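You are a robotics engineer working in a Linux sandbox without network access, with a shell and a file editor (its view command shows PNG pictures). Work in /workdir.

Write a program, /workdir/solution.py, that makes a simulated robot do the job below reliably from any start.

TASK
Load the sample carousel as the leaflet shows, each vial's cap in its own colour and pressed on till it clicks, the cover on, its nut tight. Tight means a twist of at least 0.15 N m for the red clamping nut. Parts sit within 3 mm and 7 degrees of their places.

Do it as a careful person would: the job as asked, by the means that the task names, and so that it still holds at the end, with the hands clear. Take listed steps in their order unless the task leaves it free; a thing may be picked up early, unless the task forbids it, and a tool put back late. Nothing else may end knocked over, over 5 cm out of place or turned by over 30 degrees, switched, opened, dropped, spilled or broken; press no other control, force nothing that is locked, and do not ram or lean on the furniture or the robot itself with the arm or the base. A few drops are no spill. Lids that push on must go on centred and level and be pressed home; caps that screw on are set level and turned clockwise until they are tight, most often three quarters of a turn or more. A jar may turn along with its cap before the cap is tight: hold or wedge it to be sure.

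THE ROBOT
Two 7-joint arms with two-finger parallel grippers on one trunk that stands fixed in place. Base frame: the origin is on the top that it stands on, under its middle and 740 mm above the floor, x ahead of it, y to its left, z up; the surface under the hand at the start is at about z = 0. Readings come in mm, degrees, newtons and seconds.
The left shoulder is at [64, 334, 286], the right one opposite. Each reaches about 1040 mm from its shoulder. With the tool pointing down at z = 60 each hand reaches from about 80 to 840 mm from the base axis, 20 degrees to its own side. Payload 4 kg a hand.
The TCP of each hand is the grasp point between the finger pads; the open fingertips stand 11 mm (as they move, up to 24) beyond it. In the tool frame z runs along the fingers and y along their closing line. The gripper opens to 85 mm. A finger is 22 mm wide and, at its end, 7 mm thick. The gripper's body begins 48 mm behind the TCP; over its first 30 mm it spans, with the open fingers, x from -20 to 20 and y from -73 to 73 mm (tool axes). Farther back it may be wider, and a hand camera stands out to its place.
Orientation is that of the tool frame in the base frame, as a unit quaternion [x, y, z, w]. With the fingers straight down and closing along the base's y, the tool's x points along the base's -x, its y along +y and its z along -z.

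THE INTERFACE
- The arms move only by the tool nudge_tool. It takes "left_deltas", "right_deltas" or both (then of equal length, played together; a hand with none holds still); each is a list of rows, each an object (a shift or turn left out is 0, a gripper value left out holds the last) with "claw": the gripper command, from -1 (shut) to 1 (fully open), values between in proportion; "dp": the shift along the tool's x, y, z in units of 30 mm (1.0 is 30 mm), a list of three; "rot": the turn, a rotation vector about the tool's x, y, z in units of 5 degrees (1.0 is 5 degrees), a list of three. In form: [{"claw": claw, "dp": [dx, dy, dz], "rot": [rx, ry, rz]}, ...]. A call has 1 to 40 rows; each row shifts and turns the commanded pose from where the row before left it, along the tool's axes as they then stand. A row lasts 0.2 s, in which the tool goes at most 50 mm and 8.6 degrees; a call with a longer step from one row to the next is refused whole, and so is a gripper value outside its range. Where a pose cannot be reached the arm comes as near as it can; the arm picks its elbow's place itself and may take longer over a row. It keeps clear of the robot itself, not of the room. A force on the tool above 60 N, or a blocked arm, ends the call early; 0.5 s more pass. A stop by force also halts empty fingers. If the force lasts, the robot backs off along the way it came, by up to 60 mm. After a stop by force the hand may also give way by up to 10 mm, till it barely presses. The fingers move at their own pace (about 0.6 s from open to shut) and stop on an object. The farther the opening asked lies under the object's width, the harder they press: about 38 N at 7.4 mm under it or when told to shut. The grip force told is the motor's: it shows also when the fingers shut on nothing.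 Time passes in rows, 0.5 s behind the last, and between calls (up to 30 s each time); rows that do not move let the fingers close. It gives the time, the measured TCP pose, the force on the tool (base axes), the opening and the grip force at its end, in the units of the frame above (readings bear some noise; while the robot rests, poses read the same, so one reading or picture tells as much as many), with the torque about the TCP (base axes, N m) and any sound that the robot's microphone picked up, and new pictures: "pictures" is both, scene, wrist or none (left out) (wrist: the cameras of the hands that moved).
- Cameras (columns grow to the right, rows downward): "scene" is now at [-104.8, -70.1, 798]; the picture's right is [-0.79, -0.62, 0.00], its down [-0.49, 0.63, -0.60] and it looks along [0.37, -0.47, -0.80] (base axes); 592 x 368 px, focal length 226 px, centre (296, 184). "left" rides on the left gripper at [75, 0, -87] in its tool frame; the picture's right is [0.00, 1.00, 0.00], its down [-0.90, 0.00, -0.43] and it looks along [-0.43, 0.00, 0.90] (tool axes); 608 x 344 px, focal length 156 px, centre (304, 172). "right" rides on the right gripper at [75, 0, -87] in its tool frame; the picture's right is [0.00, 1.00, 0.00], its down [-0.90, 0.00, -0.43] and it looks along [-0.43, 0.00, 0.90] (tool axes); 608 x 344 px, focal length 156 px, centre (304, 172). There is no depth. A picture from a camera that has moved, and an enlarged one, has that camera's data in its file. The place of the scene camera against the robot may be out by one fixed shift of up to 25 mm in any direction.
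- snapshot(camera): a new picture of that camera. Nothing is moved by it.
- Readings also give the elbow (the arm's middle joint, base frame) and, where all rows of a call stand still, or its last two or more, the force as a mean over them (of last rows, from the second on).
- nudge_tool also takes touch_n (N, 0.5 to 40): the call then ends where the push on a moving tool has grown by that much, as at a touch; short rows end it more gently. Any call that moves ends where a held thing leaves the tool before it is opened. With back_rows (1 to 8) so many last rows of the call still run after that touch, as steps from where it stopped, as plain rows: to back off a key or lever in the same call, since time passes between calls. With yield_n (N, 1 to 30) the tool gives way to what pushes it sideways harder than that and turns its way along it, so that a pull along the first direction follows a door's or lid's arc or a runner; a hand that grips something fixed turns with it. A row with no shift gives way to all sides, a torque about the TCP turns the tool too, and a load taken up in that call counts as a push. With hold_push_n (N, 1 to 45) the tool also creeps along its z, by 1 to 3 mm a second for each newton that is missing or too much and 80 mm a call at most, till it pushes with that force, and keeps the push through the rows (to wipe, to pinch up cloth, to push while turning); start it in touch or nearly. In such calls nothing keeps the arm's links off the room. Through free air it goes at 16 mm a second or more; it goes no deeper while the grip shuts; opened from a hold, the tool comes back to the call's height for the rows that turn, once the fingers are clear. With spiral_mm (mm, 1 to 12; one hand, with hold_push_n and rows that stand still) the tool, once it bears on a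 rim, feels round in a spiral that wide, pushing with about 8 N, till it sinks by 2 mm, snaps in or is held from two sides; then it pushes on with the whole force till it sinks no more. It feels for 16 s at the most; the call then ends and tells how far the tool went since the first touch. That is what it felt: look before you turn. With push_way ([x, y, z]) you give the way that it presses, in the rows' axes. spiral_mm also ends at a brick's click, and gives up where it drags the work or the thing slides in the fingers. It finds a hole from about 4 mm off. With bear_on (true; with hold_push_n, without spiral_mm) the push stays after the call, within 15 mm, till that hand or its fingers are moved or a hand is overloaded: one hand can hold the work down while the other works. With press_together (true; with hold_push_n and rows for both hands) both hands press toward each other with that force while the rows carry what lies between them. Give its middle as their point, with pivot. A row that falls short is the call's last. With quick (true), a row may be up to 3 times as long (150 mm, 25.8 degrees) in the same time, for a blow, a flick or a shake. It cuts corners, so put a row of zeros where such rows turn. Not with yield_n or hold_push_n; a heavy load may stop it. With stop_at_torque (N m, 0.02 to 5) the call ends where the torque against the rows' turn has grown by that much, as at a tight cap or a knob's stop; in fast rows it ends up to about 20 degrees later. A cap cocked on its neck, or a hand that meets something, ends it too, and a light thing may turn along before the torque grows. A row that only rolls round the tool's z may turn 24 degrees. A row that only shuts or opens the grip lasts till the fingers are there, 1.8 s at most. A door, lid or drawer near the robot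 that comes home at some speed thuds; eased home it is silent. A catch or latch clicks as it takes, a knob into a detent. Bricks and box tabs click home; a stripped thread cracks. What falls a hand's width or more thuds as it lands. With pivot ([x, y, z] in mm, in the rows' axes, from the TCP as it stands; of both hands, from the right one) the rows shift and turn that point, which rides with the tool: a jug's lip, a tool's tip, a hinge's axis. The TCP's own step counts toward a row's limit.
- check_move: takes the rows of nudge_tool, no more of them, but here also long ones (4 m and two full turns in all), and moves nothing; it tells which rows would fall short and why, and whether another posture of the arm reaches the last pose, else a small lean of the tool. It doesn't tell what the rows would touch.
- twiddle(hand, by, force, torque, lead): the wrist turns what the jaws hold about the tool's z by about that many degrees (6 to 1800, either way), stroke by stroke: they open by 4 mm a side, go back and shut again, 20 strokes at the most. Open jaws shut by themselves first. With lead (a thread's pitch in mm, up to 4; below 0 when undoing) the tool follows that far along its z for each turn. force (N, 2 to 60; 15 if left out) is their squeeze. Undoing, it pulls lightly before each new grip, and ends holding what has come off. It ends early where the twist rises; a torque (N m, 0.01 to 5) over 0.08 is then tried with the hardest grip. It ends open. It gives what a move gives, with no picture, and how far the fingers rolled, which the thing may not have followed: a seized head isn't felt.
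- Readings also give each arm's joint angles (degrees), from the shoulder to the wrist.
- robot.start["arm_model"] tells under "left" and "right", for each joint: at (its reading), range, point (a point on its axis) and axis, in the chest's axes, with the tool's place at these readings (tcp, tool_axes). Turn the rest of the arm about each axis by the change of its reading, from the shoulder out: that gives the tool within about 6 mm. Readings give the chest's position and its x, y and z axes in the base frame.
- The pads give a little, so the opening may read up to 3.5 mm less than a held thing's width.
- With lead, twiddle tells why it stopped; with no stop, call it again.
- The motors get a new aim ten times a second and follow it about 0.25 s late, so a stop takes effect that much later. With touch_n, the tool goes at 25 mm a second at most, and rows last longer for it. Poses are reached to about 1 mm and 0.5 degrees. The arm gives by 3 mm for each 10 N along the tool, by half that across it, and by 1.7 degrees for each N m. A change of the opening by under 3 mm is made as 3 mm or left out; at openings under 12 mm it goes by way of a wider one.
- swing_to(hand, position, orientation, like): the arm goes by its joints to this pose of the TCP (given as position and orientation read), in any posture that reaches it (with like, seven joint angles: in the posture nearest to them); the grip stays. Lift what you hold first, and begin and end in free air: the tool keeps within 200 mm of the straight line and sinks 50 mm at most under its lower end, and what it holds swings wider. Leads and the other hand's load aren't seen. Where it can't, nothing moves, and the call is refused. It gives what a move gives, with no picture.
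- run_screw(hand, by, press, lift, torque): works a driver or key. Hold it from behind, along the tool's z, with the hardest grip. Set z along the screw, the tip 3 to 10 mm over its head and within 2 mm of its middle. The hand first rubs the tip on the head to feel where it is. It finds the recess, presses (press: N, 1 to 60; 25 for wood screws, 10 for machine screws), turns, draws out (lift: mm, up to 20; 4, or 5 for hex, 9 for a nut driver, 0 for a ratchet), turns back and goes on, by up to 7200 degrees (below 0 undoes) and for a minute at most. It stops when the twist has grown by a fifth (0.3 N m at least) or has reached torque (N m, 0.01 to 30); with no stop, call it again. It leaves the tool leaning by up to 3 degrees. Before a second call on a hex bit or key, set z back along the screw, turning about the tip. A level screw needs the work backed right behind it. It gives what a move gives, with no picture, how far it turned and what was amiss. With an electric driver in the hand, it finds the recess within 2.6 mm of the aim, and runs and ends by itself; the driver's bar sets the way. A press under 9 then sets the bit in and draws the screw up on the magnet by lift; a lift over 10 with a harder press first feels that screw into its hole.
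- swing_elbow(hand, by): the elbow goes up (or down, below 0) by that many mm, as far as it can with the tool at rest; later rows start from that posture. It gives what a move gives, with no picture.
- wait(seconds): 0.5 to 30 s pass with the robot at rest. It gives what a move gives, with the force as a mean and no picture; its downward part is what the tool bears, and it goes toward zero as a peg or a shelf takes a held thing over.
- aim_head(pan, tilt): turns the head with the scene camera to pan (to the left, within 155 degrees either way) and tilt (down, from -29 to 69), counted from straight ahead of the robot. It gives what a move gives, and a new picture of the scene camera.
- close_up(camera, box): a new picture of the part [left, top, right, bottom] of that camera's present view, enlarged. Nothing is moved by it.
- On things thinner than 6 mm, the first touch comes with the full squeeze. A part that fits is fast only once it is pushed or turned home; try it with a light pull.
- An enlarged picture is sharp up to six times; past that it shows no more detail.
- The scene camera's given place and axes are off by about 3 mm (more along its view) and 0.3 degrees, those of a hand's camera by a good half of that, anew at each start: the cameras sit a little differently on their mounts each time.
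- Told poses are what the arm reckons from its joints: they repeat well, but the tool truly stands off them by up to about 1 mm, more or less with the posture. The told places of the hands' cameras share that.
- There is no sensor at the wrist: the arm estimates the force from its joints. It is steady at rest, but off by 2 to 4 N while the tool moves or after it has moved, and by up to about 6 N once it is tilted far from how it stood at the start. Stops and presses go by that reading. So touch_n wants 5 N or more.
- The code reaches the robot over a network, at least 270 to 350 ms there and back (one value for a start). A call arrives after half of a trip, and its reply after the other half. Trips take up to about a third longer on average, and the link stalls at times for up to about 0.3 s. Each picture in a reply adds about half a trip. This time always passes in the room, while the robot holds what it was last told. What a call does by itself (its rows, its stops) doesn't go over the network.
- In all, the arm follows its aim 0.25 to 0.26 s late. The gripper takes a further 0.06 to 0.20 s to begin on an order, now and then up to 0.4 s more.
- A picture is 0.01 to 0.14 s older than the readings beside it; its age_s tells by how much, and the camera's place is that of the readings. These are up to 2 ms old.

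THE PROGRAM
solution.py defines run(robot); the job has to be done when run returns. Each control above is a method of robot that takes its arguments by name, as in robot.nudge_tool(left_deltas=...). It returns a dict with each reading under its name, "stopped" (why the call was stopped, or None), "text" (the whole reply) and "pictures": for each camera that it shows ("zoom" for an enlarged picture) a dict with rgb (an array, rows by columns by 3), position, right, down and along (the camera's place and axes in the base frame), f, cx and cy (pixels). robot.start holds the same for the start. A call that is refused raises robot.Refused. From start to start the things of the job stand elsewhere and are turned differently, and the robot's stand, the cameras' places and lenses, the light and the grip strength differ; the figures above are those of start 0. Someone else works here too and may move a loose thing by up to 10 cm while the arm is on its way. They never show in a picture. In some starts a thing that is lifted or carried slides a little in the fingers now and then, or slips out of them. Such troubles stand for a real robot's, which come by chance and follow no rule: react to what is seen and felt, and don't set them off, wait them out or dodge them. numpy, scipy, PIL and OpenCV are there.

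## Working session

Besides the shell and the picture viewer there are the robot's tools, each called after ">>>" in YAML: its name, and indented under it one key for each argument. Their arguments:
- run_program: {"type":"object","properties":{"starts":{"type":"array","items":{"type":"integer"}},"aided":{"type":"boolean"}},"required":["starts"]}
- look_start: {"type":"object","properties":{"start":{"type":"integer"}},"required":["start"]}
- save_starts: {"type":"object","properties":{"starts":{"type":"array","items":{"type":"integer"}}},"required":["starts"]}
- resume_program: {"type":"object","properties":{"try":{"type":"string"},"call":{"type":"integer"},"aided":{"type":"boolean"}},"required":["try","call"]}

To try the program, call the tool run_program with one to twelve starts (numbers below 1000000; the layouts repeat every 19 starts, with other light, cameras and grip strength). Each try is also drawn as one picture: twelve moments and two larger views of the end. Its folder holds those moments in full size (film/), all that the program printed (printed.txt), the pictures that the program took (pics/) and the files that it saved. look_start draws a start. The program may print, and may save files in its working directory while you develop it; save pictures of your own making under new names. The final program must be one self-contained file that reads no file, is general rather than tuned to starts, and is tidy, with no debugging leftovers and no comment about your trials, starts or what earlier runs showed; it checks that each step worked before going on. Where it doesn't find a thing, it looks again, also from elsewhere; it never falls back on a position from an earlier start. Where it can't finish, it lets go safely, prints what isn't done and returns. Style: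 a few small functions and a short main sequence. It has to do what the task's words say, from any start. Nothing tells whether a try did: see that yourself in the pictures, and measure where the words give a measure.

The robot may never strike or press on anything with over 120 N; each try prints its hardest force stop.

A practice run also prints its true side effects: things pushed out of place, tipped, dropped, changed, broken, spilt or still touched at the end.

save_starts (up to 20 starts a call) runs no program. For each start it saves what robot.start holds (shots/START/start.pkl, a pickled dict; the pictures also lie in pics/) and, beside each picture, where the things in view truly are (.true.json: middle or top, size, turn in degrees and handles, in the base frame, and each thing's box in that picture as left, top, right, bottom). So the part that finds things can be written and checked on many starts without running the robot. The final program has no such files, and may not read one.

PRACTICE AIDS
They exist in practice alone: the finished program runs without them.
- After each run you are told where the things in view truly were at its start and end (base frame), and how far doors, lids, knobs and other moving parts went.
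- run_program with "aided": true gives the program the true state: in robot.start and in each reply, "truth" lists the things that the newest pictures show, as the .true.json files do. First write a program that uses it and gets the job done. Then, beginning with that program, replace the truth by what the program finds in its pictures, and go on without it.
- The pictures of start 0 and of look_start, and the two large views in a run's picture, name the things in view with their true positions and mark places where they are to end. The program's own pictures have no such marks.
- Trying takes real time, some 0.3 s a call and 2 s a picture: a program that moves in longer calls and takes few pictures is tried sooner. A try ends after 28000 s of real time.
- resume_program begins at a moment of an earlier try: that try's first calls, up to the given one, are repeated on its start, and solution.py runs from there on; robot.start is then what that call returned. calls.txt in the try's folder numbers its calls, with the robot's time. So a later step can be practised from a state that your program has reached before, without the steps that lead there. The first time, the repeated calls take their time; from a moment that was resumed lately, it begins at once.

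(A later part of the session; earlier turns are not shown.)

>>> run_program:
  starts: [0,1,2,4,7,8,9,12]

```text
start 0: the program ran to its end; ended at 986 s after 498 calls; force stops 0; side effects: as vial6 is still touched; picture: runs/031_start0/film.png
truly, at the start (base frame, mm): sample carousel middle [504.0, -626.0, 50.0], turned 150.0 degrees; white vial middle [377.0, -419.0, 30.0], turned -45.0 degrees; blue vial middle [351.0, -285.0, 24.0], turned 137.0 degrees; blue vial middle [408.0, -450.0, 30.0], turned -45.0 degrees; orange vial middle [346.0, -388.0, 30.0], turned -45.0 degrees; green vial middle [472.0, -449.0, 30.0], turned -45.0 degrees; orange vial middle [249.0, -393.0, 24.0], turned 33.0 degrees; orange vial middle [441.0, -418.0, 30.0], turned -45.0 degrees; carousel cover middle [700.0, -765.0, 23.0], turned 123.0 degrees; white snap cap middle [374.0, -484.0, 12.0], turned 135.0 degrees; blue snap cap middle [259.0, -481.0, 6.0], turned -140.0 degrees; blue snap cap middle [327.0, -346.0, 6.0], turned -160.0 degrees; orange snap cap middle [312.0, -540.0, 6.0], turned 5.0 degrees; green snap cap middle [372.0, -553.0, 12.0], turned 90.0 degrees; orange snap cap middle [300.0, -443.0, 12.0], turned -23.0 degrees; orange snap cap middle [405.0, -515.0, 12.0], turned 135.0 degrees
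truly, at the end (base frame, mm): sample carousel middle [504.0, -626.0, 50.0], turned 150.0 degrees; white vial middle [527.0, -586.0, 31.0], turned -120.0 degrees; blue vial middle [487.0, -581.0, 31.0], turned 73.0 degrees; blue vial middle [456.0, -606.0, 31.0], turned -38.0 degrees; orange vial middle [369.0, -633.0, 24.0], turned -73.0 degrees; green vial middle [472.0, -449.0, 30.0], turned -45.0 degrees; orange vial middle [461.0, -637.0, 37.0], turned 117.0 degrees; orange vial middle [645.0, -604.0, 124.0], turned -59.0 degrees; carousel cover middle [700.0, -765.0, 23.0], turned 123.0 degrees; white snap cap middle [374.0, -484.0, 12.0], turned 135.0 degrees; blue snap cap middle [259.0, -481.0, 6.0], turned -140.0 degrees; blue snap cap middle [327.0, -346.0, 6.0], turned -160.0 degrees; orange snap cap middle [312.0, -540.0, 6.0], turned 5.0 degrees; green snap cap middle [372.0, -553.0, 12.0], turned 90.0 degrees; orange snap cap middle [300.0, -443.0, 12.0], turned -23.0 degrees; orange snap cap middle [405.0, -515.0, 12.0], turned 135.0 degrees
Trouble: the arm was stopped on its way: the held thing left the tool.
Trouble: the arm was stopped on its way: the held thing left the tool.
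Trouble: the orange vial does not go into its place.
Trouble: the orange vial has not come down on the bench.
Trouble: the orange vial has not come down on the bench.
Trouble: the orange vial has not come down on the bench.
Trouble: the orange vial has not come down on the bench.
Trouble: the orange vial has not come down on the bench.
Trouble: the orange vial has not come down on the bench.
Not done: orange vial into hole 4; green vial into hole 5; orange vial into hole 6; orange vial into hole 7; white cap onto vial 1; blue cap onto vial 2; blue cap onto vial 3; orange cap onto vial 4; green cap onto vial 5; orange cap onto vial 6; orange cap onto vial 7; cover onto the post; nut on and tight

start 1: the program ran to its end; ended at 2278 s after 1144 calls; force stops 0; side effects: none; picture: runs/031_start1/film.png
truly, at the start (base frame, mm): sample carousel middle [533.0, -562.0, 50.0], turned 131.0 degrees; white vial middle [377.0, -419.0, 30.0], turned -45.0 degrees; blue vial middle [292.0, -364.0, 24.0], turned 25.0 degrees; blue vial middle [366.0, -537.0, 30.0], turned -48.0 degrees; orange vial middle [346.0, -388.0, 30.0], turned -45.0 degrees; green vial middle [472.0, -449.0, 30.0], turned -45.0 degrees; orange vial middle [327.0, -314.0, 24.0], turned 19.0 degrees; orange vial middle [441.0, -418.0, 30.0], turned -45.0 degrees; carousel cover middle [678.0, -774.0, 23.0], turned 134.0 degrees; white snap cap middle [261.0, -413.0, 6.0], turned 38.0 degrees; blue snap cap middle [281.0, -453.0, 12.0], turned 135.0 degrees; blue snap cap middle [343.0, -453.0, 12.0], turned 135.0 degrees; orange snap cap middle [267.0, -494.0, 6.0], turned 132.0 degrees; green snap cap middle [312.0, -484.0, 12.0], turned 135.0 degrees; orange snap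 cap middle [312.0, -422.0, 12.0], turned 135.0 degrees; orange snap cap middle [401.0, -492.0, 12.0], turned 26.0 degrees
truly, at the end (base frame, mm): sample carousel middle [533.0, -562.0, 50.0], turned 131.0 degrees; white vial middle [567.0, -531.0, 31.0], turned -172.0 degrees; blue vial middle [532.0, -513.0, 31.0], turned -31.0 degrees; blue vial middle [494.0, -526.0, 31.0], turned -35.0 degrees; orange vial middle [525.0, -617.0, 31.0], turned 81.0 degrees; green vial middle [489.0, -599.0, 31.0], turned 51.0 degrees; orange vial middle [476.0, -562.0, 31.0], turned 48.0 degrees; orange vial middle [562.0, -605.0, 31.0], turned 152.0 degrees; carousel cover middle [529.0, -566.0, 69.0], turned 140.0 degrees; white snap cap middle [567.0, -531.0, 51.0], turned -54.0 degrees; blue snap cap middle [494.0, -526.0, 51.0], turned -159.0 degrees; blue snap cap middle [532.0, -513.0, 51.0], turned -174.0 degrees; orange snap cap middle [562.0, -605.0, 51.0], turned 104.0 degrees; green snap cap middle [489.0, -599.0, 51.0], turned 162.0 degrees; orange snap cap middle [476.0, -562.0, 51.0], turned 108.0 degrees; orange snap cap middle [525.0, -617.0, 51.0], turned 68.0 degrees
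Trouble: the arm was stopped on its way: the held thing left the tool.
Trouble: the arm was stopped on its way: the held thing left the tool.
Trouble: the orange cap cannot be gripped where it lies.
Trouble: the orange cap cannot be gripped where it lies.
Trouble: the orange cap is not where it was.
Trouble: the arm was stopped on its way: the held thing left the tool.
Trouble: the arm was stopped on its way: the held thing left the tool.
Trouble: the nut was not found.
Trouble: the nut was not found.
Trouble: the nut was not found.
Trouble: the nut was not found.
Trouble: the nut was not found.
Trouble: the nut was not found.
Trouble: the nut was not found.
Not done: nut on and tight

start 2: the program ran to its end; ended at 2383 s after 1024 calls; force stops 0; side effects: none; picture: runs/031_start2/film.png
truly, at the start (base frame, mm): sample carousel middle [542.0, -581.0, 50.0], turned 66.0 degrees; white vial middle [377.0, -419.0, 30.0], turned -45.0 degrees; blue vial middle [378.0, -356.0, 30.0], turned -45.0 degrees; blue vial middle [408.0, -450.0, 30.0], turned -45.0 degrees; orange vial middle [255.0, -383.0, 24.0], turned 169.0 degrees; green vial middle [472.0, -449.0, 30.0], turned -45.0 degrees; orange vial middle [409.0, -387.0, 30.0], turned -45.0 degrees; orange vial middle [441.0, -418.0, 30.0], turned -45.0 degrees; carousel cover middle [663.0, -774.0, 23.0], turned 153.0 degrees; white snap cap middle [374.0, -484.0, 12.0], turned 135.0 degrees; blue snap cap middle [281.0, -453.0, 12.0], turned 135.0 degrees; blue snap cap middle [345.0, -299.0, 6.0], turned -41.0 degrees; orange snap cap middle [372.0, -552.0, 12.0], turned -67.0 degrees; green snap cap middle [312.0, -484.0, 12.0], turned 135.0 degrees; orange snap cap middle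 [306.0, -401.0, 12.0], turned -60.0 degrees; orange snap cap middle [342.0, -453.0, 12.0], turned 45.0 degrees
truly, at the end (base frame, mm): sample carousel middle [542.0, -581.0, 50.0], turned 66.0 degrees; white vial middle [584.0, -599.0, 31.0], turned 145.0 degrees; blue vial middle [558.0, -531.0, 31.0], turned -115.0 degrees; blue vial middle [585.0, -559.0, 31.0], turned -174.0 degrees; orange vial middle [518.0, -530.0, 31.0], turned 148.0 degrees; green vial middle [489.0, -557.0, 31.0], turned -27.0 degrees; orange vial middle [516.0, -626.0, 31.0], turned 68.0 degrees; orange vial middle [488.0, -598.0, 31.0], turned 26.0 degrees; carousel cover middle [663.0, -774.0, 23.0], turned 153.0 degrees; white snap cap middle [490.0, -502.0, 6.0], turned -5.0 degrees; blue snap cap middle [281.0, -453.0, 12.0], turned 135.0 degrees; blue snap cap middle [345.0, -299.0, 6.0], turned -41.0 degrees; orange snap cap middle [372.0, -551.0, 12.0], turned -67.0 degrees; green snap cap middle [312.0, -484.0, 12.0], turned 135.0 degrees; orange snap cap middle [306.0, -401.0, 12.0], turned -60.0 degrees; orange snap cap middle [342.0, -452.0, 12.0], turned 45.0 degrees
Trouble: the arm was stopped on its way: the held thing left the tool.
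Trouble: the arm was stopped on its way: the held thing left the tool.
Trouble: the white cap was not found.
Trouble: the white cap cannot be gripped where it lies.
Trouble: the white cap was not found.
Trouble: the white cap was not found.
Trouble: the white cap cannot be gripped where it lies.
Trouble: the white cap was not found.
Trouble: the white cap was not found.
Not done: white cap onto vial 1; blue cap onto vial 2; blue cap onto vial 3; orange cap onto vial 4; green cap onto vial 5; orange cap onto vial 6; orange cap onto vial 7; cover onto the post; nut on and tight

start 4: the program ran to its end; ended at 3207 s after 1611 calls; force stops 0; side effects: none; picture: runs/031_start4/film.png
truly, at the start (base frame, mm): sample carousel middle [563.0, -590.0, 50.0], turned -129.0 degrees; white vial middle [377.0, -419.0, 30.0], turned -45.0 degrees; blue vial middle [378.0, -356.0, 30.0], turned -45.0 degrees; blue vial middle [408.0, -450.0, 30.0], turned -45.0 degrees; orange vial middle [359.0, -297.0, 24.0], turned 109.0 degrees; green vial middle [472.0, -449.0, 30.0], turned -45.0 degrees; orange vial middle [409.0, -387.0, 30.0], turned -45.0 degrees; orange vial middle [441.0, -418.0, 30.0], turned -45.0 degrees; carousel cover middle [639.0, -794.0, 23.0], turned 146.0 degrees; white snap cap middle [364.0, -510.0, 12.0], turned 41.0 degrees; blue snap cap middle [253.0, -426.0, 6.0], turned 77.0 degrees; blue snap cap middle [333.0, -432.0, 12.0], turned -132.0 degrees; orange snap cap middle [327.0, -543.0, 9.0], turned 76.0 degrees; green snap cap middle [312.0, -484.0, 12.0], turned 135.0 degrees; orange snap cap middle [293.0, -389.0, 6.0], turned 71.0 degrees; orange snap cap middle [314.0, -336.0, 6.0], turned 142.0 degrees
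truly, at the end (base frame, mm): sample carousel middle [564.0, -591.0, 50.0], turned -129.0 degrees; white vial middle [528.0, -562.0, 31.0], turned 122.0 degrees; blue vial middle [517.0, -600.0, 31.0], turned -2.0 degrees; blue vial middle [536.0, -635.0, 31.0], turned 26.0 degrees; orange vial middle [575.0, -646.0, 31.0], turned -134.0 degrees; green vial middle [609.0, -627.0, 31.0], turned 153.0 degrees; orange vial middle [620.0, -588.0, 31.0], turned -174.0 degrees; orange vial middle [602.0, -554.0, 31.0], turned -127.0 degrees; carousel cover middle [569.0, -595.0, 69.0], turned 166.0 degrees; white snap cap middle [528.0, -562.0, 51.0], turned -166.0 degrees; blue snap cap middle [517.0, -600.0, 51.0], turned 164.0 degrees; blue snap cap middle [536.0, -635.0, 51.0], turned -167.0 degrees; orange snap cap middle [620.0, -588.0, 51.0], turned 60.0 degrees; green snap cap middle [609.0, -627.0, 51.0], turned -125.0 degrees; orange snap cap middle [602.0, -554.0, 51.0], turned -18.0 degrees; orange snap cap middle [575.0, -646.0, 51.0], turned -82.0 degrees
Trouble: the arm was stopped on its way: the held thing left the tool.
Trouble: the arm was stopped on its way: the held thing left the tool.
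Trouble: the arm was stopped on its way: the held thing left the tool.
Trouble: the white cap was not found.
Trouble: the arm was stopped on its way: stopped in row 22 (right hand): the held thing left the tool; the commanded pose is now the measured one.
Trouble: the arm was stopped on its way: stopped in row 7 (right hand): the held thing left the tool; the commanded pose is now the measured one.
Trouble: the arm was stopped on its way: the held thing left the tool.
Trouble: the arm was stopped on its way: the held thing left the tool.
Trouble: the arm was stopped on its way: the held thing left the tool.
Trouble: the nut is not on the pin.
Trouble: the nut is not where it was.

start 7: the program ran to its end; ended at 2572 s after 1156 calls; force stops 0; side effects: none; picture: runs/031_start7/film.png
truly, at the start (base frame, mm): sample carousel middle [531.0, -600.0, 50.0], turned -47.0 degrees; white vial middle [377.0, -419.0, 30.0], turned -45.0 degrees; blue vial middle [378.0, -356.0, 30.0], turned -45.0 degrees; blue vial middle [408.0, -450.0, 30.0], turned -45.0 degrees; orange vial middle [354.0, -319.0, 24.0], turned 104.0 degrees; green vial middle [472.0, -449.0, 30.0], turned -45.0 degrees; orange vial middle [275.0, -371.0, 24.0], turned 81.0 degrees; orange vial middle [441.0, -418.0, 30.0], turned -45.0 degrees; carousel cover middle [679.0, -739.0, 23.0], turned 146.0 degrees; white snap cap middle [374.0, -484.0, 12.0], turned 135.0 degrees; blue snap cap middle [374.0, -596.0, 6.0], turned -106.0 degrees; blue snap cap middle [343.0, -453.0, 12.0], turned 135.0 degrees; orange snap cap middle [343.0, -515.0, 12.0], turned 135.0 degrees; green snap cap middle [253.0, -443.0, 10.0], turned 1.0 degrees; orange snap cap middle [312.0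, -422.0, 12.0], turned 135.0 degrees; orange snap cap middle [405.0, -515.0, 12.0], turned 135.0 degrees
truly, at the end (base frame, mm): sample carousel middle [531.0, -600.0, 50.0], turned -47.0 degrees; white vial middle [497.0, -632.0, 31.0], turned 5.0 degrees; blue vial middle [533.0, -648.0, 31.0], turned 88.0 degrees; blue vial middle [571.0, -634.0, 31.0], turned 140.0 degrees; orange vial middle [537.0, -544.0, 31.0], turned 38.0 degrees; green vial middle [573.0, -561.0, 31.0], turned -138.0 degrees; orange vial middle [500.0, -558.0, 31.0], turned -173.0 degrees; orange vial middle [587.0, -598.0, 31.0], turned 167.0 degrees; carousel cover middle [679.0, -739.0, 23.0], turned 146.0 degrees; white snap cap middle [502.0, -699.0, 6.0], turned -158.0 degrees; blue snap cap middle [374.0, -596.0, 6.0], turned -106.0 degrees; blue snap cap middle [343.0, -453.0, 12.0], turned 135.0 degrees; orange snap cap middle [343.0, -515.0, 12.0], turned 135.0 degrees; green snap cap middle [253.0, -443.0, 10.0], turned 0.0 degrees; orange snap cap middle [312.0, -422.0, 12.0], turned 135.0 degrees; orange snap cap middle [405.0, -515.0, 12.0], turned 135.0 degrees
Trouble: the arm was stopped on its way: the held thing left the tool.
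Trouble: the arm was stopped on its way: the held thing left the tool.
Trouble: the white cap was not found.
Trouble: the white cap was not found.
Trouble: the white cap was not found.
Trouble: the white cap was not found.
Trouble: the white cap was not found.
Trouble: the white cap was not found.
Trouble: the white cap was not found.
Not done: white cap onto vial 1; blue cap onto vial 2; blue cap onto vial 3; orange cap onto vial 4; green cap onto vial 5; orange cap onto vial 6; orange cap onto vial 7; cover onto the post; nut on and tight

start 8: the program ran to its end; ended at 2007 s after 1083 calls; force stops 0; side effects: none; picture: runs/031_start8/film.png
truly, at the start (base frame, mm): sample carousel middle [490.0, -645.0, 50.0], turned -142.0 degrees; white vial middle [377.0, -419.0, 30.0], turned -45.0 degrees; blue vial middle [378.0, -356.0, 30.0], turned -45.0 degrees; blue vial middle [330.0, -339.0, 24.0], turned -1.0 degrees; orange vial middle [346.0, -388.0, 30.0], turned -45.0 degrees; green vial middle [472.0, -449.0, 30.0], turned -45.0 degrees; orange vial middle [355.0, -292.0, 24.0], turned -100.0 degrees; orange vial middle [441.0, -418.0, 30.0], turned -45.0 degrees; carousel cover middle [680.0, -756.0, 23.0], turned 123.0 degrees; white snap cap middle [374.0, -484.0, 12.0], turned 135.0 degrees; blue snap cap middle [241.0, -433.0, 6.0], turned -107.0 degrees; blue snap cap middle [343.0, -453.0, 12.0], turned 135.0 degrees; orange snap cap middle [361.0, -578.0, 9.0], turned 139.0 degrees; green snap cap middle [312.0, -484.0, 12.0], turned 135.0 degrees; orange snap cap middle [270.0, -385.0, 6.0], turned 4.0 degrees; orange snap cap middle [405.0, -515.0, 12.0], turned 135.0 degrees
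truly, at the end (base frame, mm): sample carousel middle [492.0, -645.0, 50.0], turned -142.0 degrees; white vial middle [463.0, -609.0, 31.0], turned -75.0 degrees; blue vial middle [444.0, -643.0, 31.0], turned -29.0 degrees; blue vial middle [454.0, -681.0, 31.0], turned 96.0 degrees; orange vial middle [547.0, -657.0, 31.0], turned 175.0 degrees; green vial middle [527.0, -691.0, 31.0], turned 135.0 degrees; orange vial middle [489.0, -701.0, 31.0], turned -2.0 degrees; orange vial middle [536.0, -618.0, 31.0], turned 85.0 degrees; carousel cover middle [495.0, -650.0, 69.0], turned 117.0 degrees; white snap cap middle [463.0, -609.0, 51.0], turned 162.0 degrees; blue snap cap middle [454.0, -681.0, 51.0], turned -5.0 degrees; blue snap cap middle [444.0, -643.0, 51.0], turned -36.0 degrees; orange snap cap middle [536.0, -618.0, 51.0], turned 167.0 degrees; green snap cap middle [527.0, -691.0, 51.0], turned -58.0 degrees; orange snap cap middle [489.0, -701.0, 51.0], turned 131.0 degrees; orange snap cap middle [547.0, -657.0, 51.0], turned -78.0 degrees
Trouble: the arm was stopped on its way: the held thing left the tool.
Trouble: the orange vial is not where it was.
Trouble: the arm was stopped on its way: the held thing left the tool.
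Trouble: the arm was stopped on its way: the held thing left the tool.
Trouble: the arm was stopped on its way: stopped in row 4 (right hand): the held thing left the tool; the commanded pose is now the measured one.
Trouble: the arm was stopped on its way: the held thing left the tool.

start 9: the program ran to its end; ended at 1181 s after 659 calls; force stops 0; side effects: as cap4 is still touched; picture: runs/031_start9/film.png
truly, at the start (base frame, mm): sample carousel middle [518.0, -600.0, 50.0], turned 66.0 degrees; white vial middle [377.0, -419.0, 30.0], turned -45.0 degrees; blue vial middle [378.0, -356.0, 30.0], turned -45.0 degrees; blue vial middle [408.0, -450.0, 30.0], turned -45.0 degrees; orange vial middle [346.0, -388.0, 30.0], turned -45.0 degrees; green vial middle [380.0, -548.0, 30.0], turned -82.0 degrees; orange vial middle [254.0, -392.0, 24.0], turned 166.0 degrees; orange vial middle [441.0, -418.0, 30.0], turned -45.0 degrees; carousel cover middle [679.0, -751.0, 23.0], turned 134.0 degrees; white snap cap middle [343.0, -296.0, 6.0], turned -36.0 degrees; blue snap cap middle [255.0, -455.0, 11.0], turned 2.0 degrees; blue snap cap middle [343.0, -453.0, 12.0], turned 135.0 degrees; orange snap cap middle [343.0, -515.0, 12.0], turned 135.0 degrees; green snap cap middle [304.0, -530.0, 6.0], turned 46.0 degrees; orange snap cap middle [312.0, -422.0, 12.0], turned 135.0 degrees; orange snap cap middle [286.0, -354.0, 6.0], turned 68.0 degrees
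truly, at the end (base frame, mm): sample carousel middle [518.0, -600.0, 50.0], turned 66.0 degrees; white vial middle [560.0, -619.0, 31.0], turned 152.0 degrees; blue vial middle [561.0, -579.0, 31.0], turned -167.0 degrees; blue vial middle [533.0, -550.0, 31.0], turned -16.0 degrees; orange vial middle [464.0, -617.0, 31.0], turned 20.0 degrees; green vial middle [464.0, -576.0, 31.0], turned -46.0 degrees; orange vial middle [493.0, -549.0, 31.0], turned -57.0 degrees; orange vial middle [492.0, -644.0, 31.0], turned 64.0 degrees; carousel cover middle [679.0, -751.0, 23.0], turned 134.0 degrees; white snap cap middle [560.0, -619.0, 51.0], turned 143.0 degrees; blue snap cap middle [533.0, -550.0, 51.0], turned 78.0 degrees; blue snap cap middle [561.0, -579.0, 51.0], turned 114.0 degrees; orange snap cap middle [343.0, -515.0, 12.0], turned 135.0 degrees; green snap cap middle [272.0, -584.0, 172.0], turned -156.0 degrees; orange snap cap middle [312.0, -422.0, 12.0], turned 135.0 degrees; orange snap cap middle [493.0, -549.0, 51.0], turned 39.0 degrees
Trouble: the arm was stopped on its way: the held thing left the tool.
Trouble: the blue vial is not where it was.
Trouble: the arm was stopped on its way: the held thing left the tool.
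Trouble: the arm was stopped on its way: the held thing left the tool.
Trouble: row 2 steps farther than a row can; nothing moved.
Trouble: row 3 steps farther than a row can; nothing moved.
Trouble: row 3 steps farther than a row can; nothing moved.
Trouble: row 3 steps farther than a row can; nothing moved.
Trouble: row 3 steps farther than a row can; nothing moved.
Trouble: row 3 steps farther than a row can; nothing moved.
Trouble: row 3 steps farther than a row can; nothing moved.
Not done: green cap onto vial 5; orange cap onto vial 6; orange cap onto vial 7; cover onto the post; nut on and tight

start 12: the program ran to its end; ended at 2592 s after 1271 calls; force stops 0; side effects: none; picture: runs/031_start12/film.png
truly, at the start (base frame, mm): sample carousel middle [555.0, -579.0, 50.0], turned -128.0 degrees; white vial middle [377.0, -419.0, 30.0], turned -45.0 degrees; blue vial middle [378.0, -356.0, 30.0], turned -45.0 degrees; blue vial middle [408.0, -450.0, 30.0], turned -45.0 degrees; orange vial middle [274.0, -380.0, 24.0], turned -39.0 degrees; green vial middle [472.0, -449.0, 30.0], turned -45.0 degrees; orange vial middle [409.0, -387.0, 30.0], turned -45.0 degrees; orange vial middle [441.0, -418.0, 30.0], turned -45.0 degrees; carousel cover middle [670.0, -733.0, 23.0], turned 137.0 degrees; white snap cap middle [374.0, -484.0, 12.0], turned 135.0 degrees; blue snap cap middle [281.0, -453.0, 12.0], turned 135.0 degrees; blue snap cap middle [343.0, -453.0, 12.0], turned 135.0 degrees; orange snap cap middle [339.0, -554.0, 10.0], turned -23.0 degrees; green snap cap middle [312.0, -484.0, 12.0], turned 135.0 degrees; orange snap cap middle [345.0, -317.0, 6.0], turned -164.0 degrees; orange snap cap middle [405.0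, -515.0, 12.0], turned 135.0 degrees
truly, at the end (base frame, mm): sample carousel middle [554.0, -579.0, 50.0], turned -127.0 degrees; white vial middle [518.0, -550.0, 31.0], turned -78.0 degrees; blue vial middle [507.0, -589.0, 31.0], turned 2.0 degrees; blue vial middle [528.0, -624.0, 31.0], turned 39.0 degrees; orange vial middle [566.0, -634.0, 31.0], turned -60.0 degrees; green vial middle [600.0, -614.0, 31.0], turned 155.0 degrees; orange vial middle [610.0, -576.0, 31.0], turned -175.0 degrees; orange vial middle [590.0, -542.0, 31.0], turned -128.0 degrees; carousel cover middle [670.0, -733.0, 23.0], turned 137.0 degrees; white snap cap middle [518.0, -550.0, 51.0], turned 54.0 degrees; blue snap cap middle [507.0, -589.0, 51.0], turned 165.0 degrees; blue snap cap middle [528.0, -624.0, 51.0], turned 168.0 degrees; orange snap cap middle [339.0, -554.0, 10.0], turned -23.0 degrees; green snap cap middle [536.0, -575.0, 37.0], turned -22.0 degrees; orange snap cap middle [566.0, -634.0, 51.0], turned -159.0 degrees; orange snap cap middle [405.0, -515.0, 12.0], turned 135.0 degrees
Trouble: the arm was stopped on its way: the held thing left the tool.
Trouble: the arm was stopped on its way: the held thing left the tool.
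Trouble: the green cap was not found.
Trouble: the green cap was not found.
Trouble: the green cap cannot be gripped where it lies.
Trouble: the green cap was not found.
Trouble: the green cap cannot be gripped where it lies.
Trouble: the green cap cannot be gripped where it lies.
Trouble: the green cap was not found.
Not done: green cap onto vial 5; orange cap onto vial 6; orange cap onto vial 7; cover onto the post; nut on and tight
```

```bash
cd /workdir; python dev/st.py 031 30 | cut -c1-150
```

```text
031_start0 ['986s', 'c498'] grip ['37'] retries {'v3': 12} elbow 675.10 setdown 9 again 0 min hover 0.51 hand 0.39 place 0.54 track 0.91 feel []
      173s c75 CHAOS white vial (378.2 -419.1 86.4) from carousel 244.86
      173s c75 TROUBLE the arm was stopped on its way: the held thing left the tool
      446s c214 CHAOS orange vial (450.8 -644.6 130.9) from carousel 51.74
      446s c214 TROUBLE the arm was stopped on its way: the held thing left the tool
      713s c322    arm  675.90 reach None None
      723s c323    arm  675.10 reach None None
      926s c469 TROUBLE the orange vial does not go into its place
      936s c473 TROUBLE the orange vial has not come down on the bench
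      944s c477 TROUBLE the orange vial has not come down on the bench
      952s c481 TROUBLE the orange vial has not come down on the bench
      960s c485 TROUBLE the orange vial has not come down on the bench
      968s c489 TROUBLE the orange vial has not come down on the bench
      976s c493 TROUBLE the orange vial has not come down on the bench
031_start1 ['2277s', 'c1144'] grip ['28'] retries {'c6': 2} elbow 230.90 setdown 2 again 0 min hover 0.39 hand 0.46 place 0.47 track 0.82 feel []
      499s c300 CHAOS orange cap (476.7 -562.2 112.7) from carousel 51.91
      499s c300 TROUBLE the arm was stopped on its way: the held thing left the tool
      659s c382 CHAOS green cap (311.1 -484.1 68.0) from carousel 232.21
      659s c382 TROUBLE the arm was stopped on its way: the held thing left the tool
      1092s c577 TROUBLE the orange cap cannot be gripped where it lies
      1328s c672 TROUBLE the orange cap cannot be gripped where it lies
      1614s c786 TROUBLE the orange cap is not where it was
      1695s c827    arm  230.90  None stopped in row 3 (right hand): the force on the tool changed by as much as was asked; the commanded pose now
      1778s c879 CHAOS cover (677.3 -773.2 79.7) from carousel 255.14
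      1778s c879 TROUBLE the arm was stopped on its way: the held thing left the tool
      1951s c973 CHAOS nut (743.5 -876.7 71.1) from carousel 377.62
      1951s c973 TROUBLE the arm was stopped on its way: the held thing left the tool
      1956s c977    arm  381.80 reach None None
      2033s c1015 TROUBLE the nut was not found
      2036s c1017    arm  506.20 reach None None
      2073s c1036 TROUBLE the nut was not found
      2076s c1038    arm  508.00 reach None None
      2112s c1057 TROUBLE the nut was not found
      2115s c1059    arm  511.80 reach None None
      2151s c1078 TROUBLE the nut was not found
      2154s c1080    arm  508.90 reach None None
      2192s c1099 TROUBLE the nut was not found
      2195s c1101    arm  506.10 reach None None
      2232s c1120 TROUBLE the nut was not found
      2235s c1122    arm  505.80 reach None None
      2272s c1141 TROUBLE the nut was not found
      2275s c1143    arm  509.20 reach None None
      2276s c1144    arm  505.80 reach None None
031_start2 ['2383s', 'c1024'] grip ['43'] retries {} elbow 534.00 setdown 0 again 0 min hover 0.50 hand 0.71 place 0.63 track 0.91 feel []
      344s c202    arm  534.00  thud None
      350s c202 CHAOS orange vial (513.3 -606.5 130.7) from carousel 36.52
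      350s c202 TROUBLE the arm was stopped on its way: the held thing left the tool
      534s c288 CHAOS white cap (479.9 -540.3 115.1) from carousel 67.97
      534s c288 TROUBLE the arm was stopped on its way: the held thing left the tool
      1026s c487 TROUBLE the white cap was not found
      1179s c551 TROUBLE the white cap cannot be gripped where it lies
      1448s c651 TROUBLE the white cap was not found
      1694s c751 TROUBLE the white cap was not found
      1865s c821 TROUBLE the white cap cannot be gripped where it lies
      2142s c921 TROUBLE the white cap was not found
      2376s c1021 TROUBLE the white cap was not found
031_start4 ['3207s', 'c1611'] grip ['41'] retries {'c0': 2, 'c3': 3, 'c4': 2, 'fit_nut': 4} elbow 152.00 setdown 10 again 0 min hover 0.49 hand 0.36 p
      140s c64    arm  622.00  thud None
      144s c64 CHAOS white vial (497.5 -524.4 130.1) from carousel 98.89
      144s c64 TROUBLE the arm was stopped on its way: the held thing left the tool
      476s c241 CHAOS orange vial (358.0 -296.2 67.2) from carousel 363.56
      476s c241 TROUBLE the arm was stopped on its way: the held thing left the tool
      768s c397    arm  554.00  thud None
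      771s c397 CHAOS white cap (424.2 -531.2 112.8) from carousel 157.03
      771s c397 TROUBLE the arm was stopped on its way: the held thing left the tool
      1370s c640 TROUBLE the white cap was not found
      1499s c698    arm  264.90  None stopped in row 22 (right hand): the held thing left the tool; the commanded pose is now the measured one
      1504s c698 TROUBLE the arm was stopped on its way: stopped in row 22 (right hand): the held thing left the tool; the commanded pose is now t
      1647s c763    arm  198.30  None stopped in row 3 (right hand): the force on the tool changed by as much as was asked; the commanded pose now
      1714s c810    arm  525.00  None stopped in row 7 (right hand): the held thing left the tool; the commanded pose is now the measured one
      1716s c810 TROUBLE the arm was stopped on its way: stopped in row 7 (right hand): the held thing left the tool; the commanded pose is now th
      1899s c899 CHAOS blue cap (390.2 -547.5 73.9) from carousel 184.05
      1899s c899 TROUBLE the arm was stopped on its way: the held thing left the tool
      2060s c973    arm  196.90  None stopped in row 3 (right hand): the force on the tool changed by as much as was asked; the commanded pose now
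      2174s c1053    arm  571.90  thud None
      2179s c1053 CHAOS green cap (441.4 -549.2 112.7) from carousel 134.56
      2179s c1053 TROUBLE the arm was stopped on its way: the held thing left the tool
      2511s c1249    arm  492.00  thud None
      2514s c1249 CHAOS nut (687.8 -716.6 97.7) from carousel 171.04
      2514s c1249 TROUBLE the arm was stopped on its way: the held thing left the tool
      2621s c1305    arm  234.20  None stopped in row 3 (right hand): the force on the tool changed by as much as was asked; the commanded pose no
      2690s c1345 TROUBLE the nut is not on the pin
      2772s c1385    arm  152.00  None stopped in row 3 (right hand): the force on the tool changed by as much as was asked; the commanded pose no
      2843s c1434 TROUBLE the nut is not where it was
031_start7 ['2572s', 'c1156'] grip ['24'] retries {} elbow 448.90 setdown 2 again 0 min hover 0.48 hand 0.72 place 0.70 track 0.88 feel []
      245s c133 CHAOS orange vial (415.5 -442.7 86.8) from carousel 194.96
      245s c133 TROUBLE the arm was stopped on its way: the held thing left the tool
      569s c313 CHAOS white cap (495.5 -632.0 113.0) from carousel 52.78
      569s c313 TROUBLE the arm was stopped on its way: the held thing left the tool
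      1076s c523 TROUBLE the white cap was not found
      1341s c636 TROUBLE the white cap was not found
      1592s c738    arm  537.90 reach None None
      1602s c743 TROUBLE the white cap was not found
      1863s c850 TROUBLE the white cap was not found
      2102s c951 TROUBLE the white cap was not found
      2107s c955    arm  448.90 reach None None
      2333s c1052 TROUBLE the white cap was not found
      2566s c1153 TROUBLE the white cap was not found
      2570s c1156    arm  451.00 reach None None
031_start8 ['2007s', 'c1083'] grip ['30'] retries {'c2': 6} elbow 160.10 setdown 5 again 0 min hover 0.22 hand 0.70 place 0.52 track 0.84 feel ['-0.02
      320s c185    arm  606.90  thud None
      324s c185 CHAOS orange vial (509.6 -532.1 130.4) from carousel 119.49
      324s c185 TROUBLE the arm was stopped on its way: the held thing left the tool
      630s c328 TROUBLE the orange vial is not where it was
      834s c429 CHAOS white cap (441.9 -575.4 112.4) from carousel 90.60
      834s c429 TROUBLE the arm was stopped on its way: the held thing left the tool
      1048s c521    arm  160.10  None stopped in row 3 (right hand): the force on the tool changed by as much as was asked; the commanded pose now
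      1133s c574 CHAOS blue cap (240.5 -434.9 49.4) from carousel 331.54
      1133s c574 TROUBLE the arm was stopped on its way: the held thing left the tool
      1396s c747    arm  520.70  None stopped in row 4 (right hand): the held thing left the tool; the commanded pose is now the measured one
      1397s c747 TROUBLE the arm was stopped on its way: stopped in row 4 (right hand): the held thing left the tool; the commanded pose is now th
      1667s c917    arm  420.00  thud None
      1671s c917 CHAOS nut (582.4 -730.3 117.1) from carousel 120.42
      1671s c917 TROUBLE the arm was stopped on its way: the held thing left the tool
031_start9 ['1181s', 'c659'] grip ['28'] retries {'c1': 2, 'c3': 2} elbow 263.10 setdown 6 again 0 min hover 0.20 hand 0.73 place 0.53 track 0.83 feel
      211s c110 CHAOS blue vial (531.7 -550.0 130.5) from carousel 51.90
      211s c110 TROUBLE the arm was stopped on its way: the held thing left the tool
      401s c197 TROUBLE the blue vial is not where it was
      548s c262    arm  298.10  None stopped in row 3 (right hand): the force on the tool changed by as much as was asked; the commanded pose now 
      823s c449 CHAOS blue cap (366.9 -504.6 84.5) from carousel 171.32
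      823s c449 TROUBLE the arm was stopped on its way: the held thing left the tool
      1082s c598 CHAOS green cap (325.2 -539.5 68.2) from carousel 195.18
      1082s c598 TROUBLE the arm was stopped on its way: the held thing left the tool
      1170s c644 TROUBLE row 2 steps farther than a row can; nothing moved
      1170s c646 TROUBLE row 3 steps farther than a row can; nothing moved
      1170s c648 TROUBLE row 3 steps farther than a row can; nothing moved
      1170s c650 TROUBLE row 3 steps farther than a row can; nothing moved
      1170s c652 TROUBLE row 3 steps farther than a row can; nothing moved
      1170s c654 TROUBLE row 3 steps farther than a row can; nothing moved
      1170s c656 TROUBLE row 3 steps farther than a row can; nothing moved
031_start12 ['2592s', 'c1271'] grip ['27'] retries {} elbow 348.90 setdown 0 again 0 min hover 0.49 hand 0.71 place 0.54 track 0.90 feel []
      141s c64 CHAOS white vial (502.2 -531.6 130.4) from carousel 76.69
      141s c64 TROUBLE the arm was stopped on its way: the held thing left the tool
      680s c389 CHAOS green cap (519.4 -582.0 115.0) from carousel 39.19
      680s c389 TROUBLE the arm was stopped on its way: the held thing left the tool
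      1178s c596 TROUBLE the green cap was not found
      1185s c601    arm  616.10 reach None None
      1187s c602    arm  617.10 reach None None
      1188s c604    arm  617.00 reach None None
      1190s c605    arm  617.00 reach None None
      1191s c607    arm  617.00 reach None None
      1193s c609    arm  617.00 reach None None
      1195s c611    arm  617.00 reach None None
      1196s c612    arm  617.00 reach None None
      1198s c614    arm  617.00 reach None None
      1199s c615    arm  617.00 reach None None
      1200s c617    arm  617.00 reach None None
      1202s c618    arm  617.00 reach None None
      1203s c620    arm  617.00 reach None None
      1205s c621    arm  617.00 reach None None
      1206s c623    arm  617.00 reach None None
      1208s c624    arm  617.00 reach None None
      1209s c626    arm  617.00 reach None None
      1211s c627    arm  617.00 reach None None
      1212s c629    arm  618.00 reach None None
      1214s c631    arm  618.00 reach None None
      1215s c633    arm  618.00 reach None None
      1218s c634    arm  618.00 reach None None
      1219s c636    arm  618.00 reach None None
      1221s c638    arm  618.00 reach None None
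      1222s c640    arm  618.00 reach None None
```

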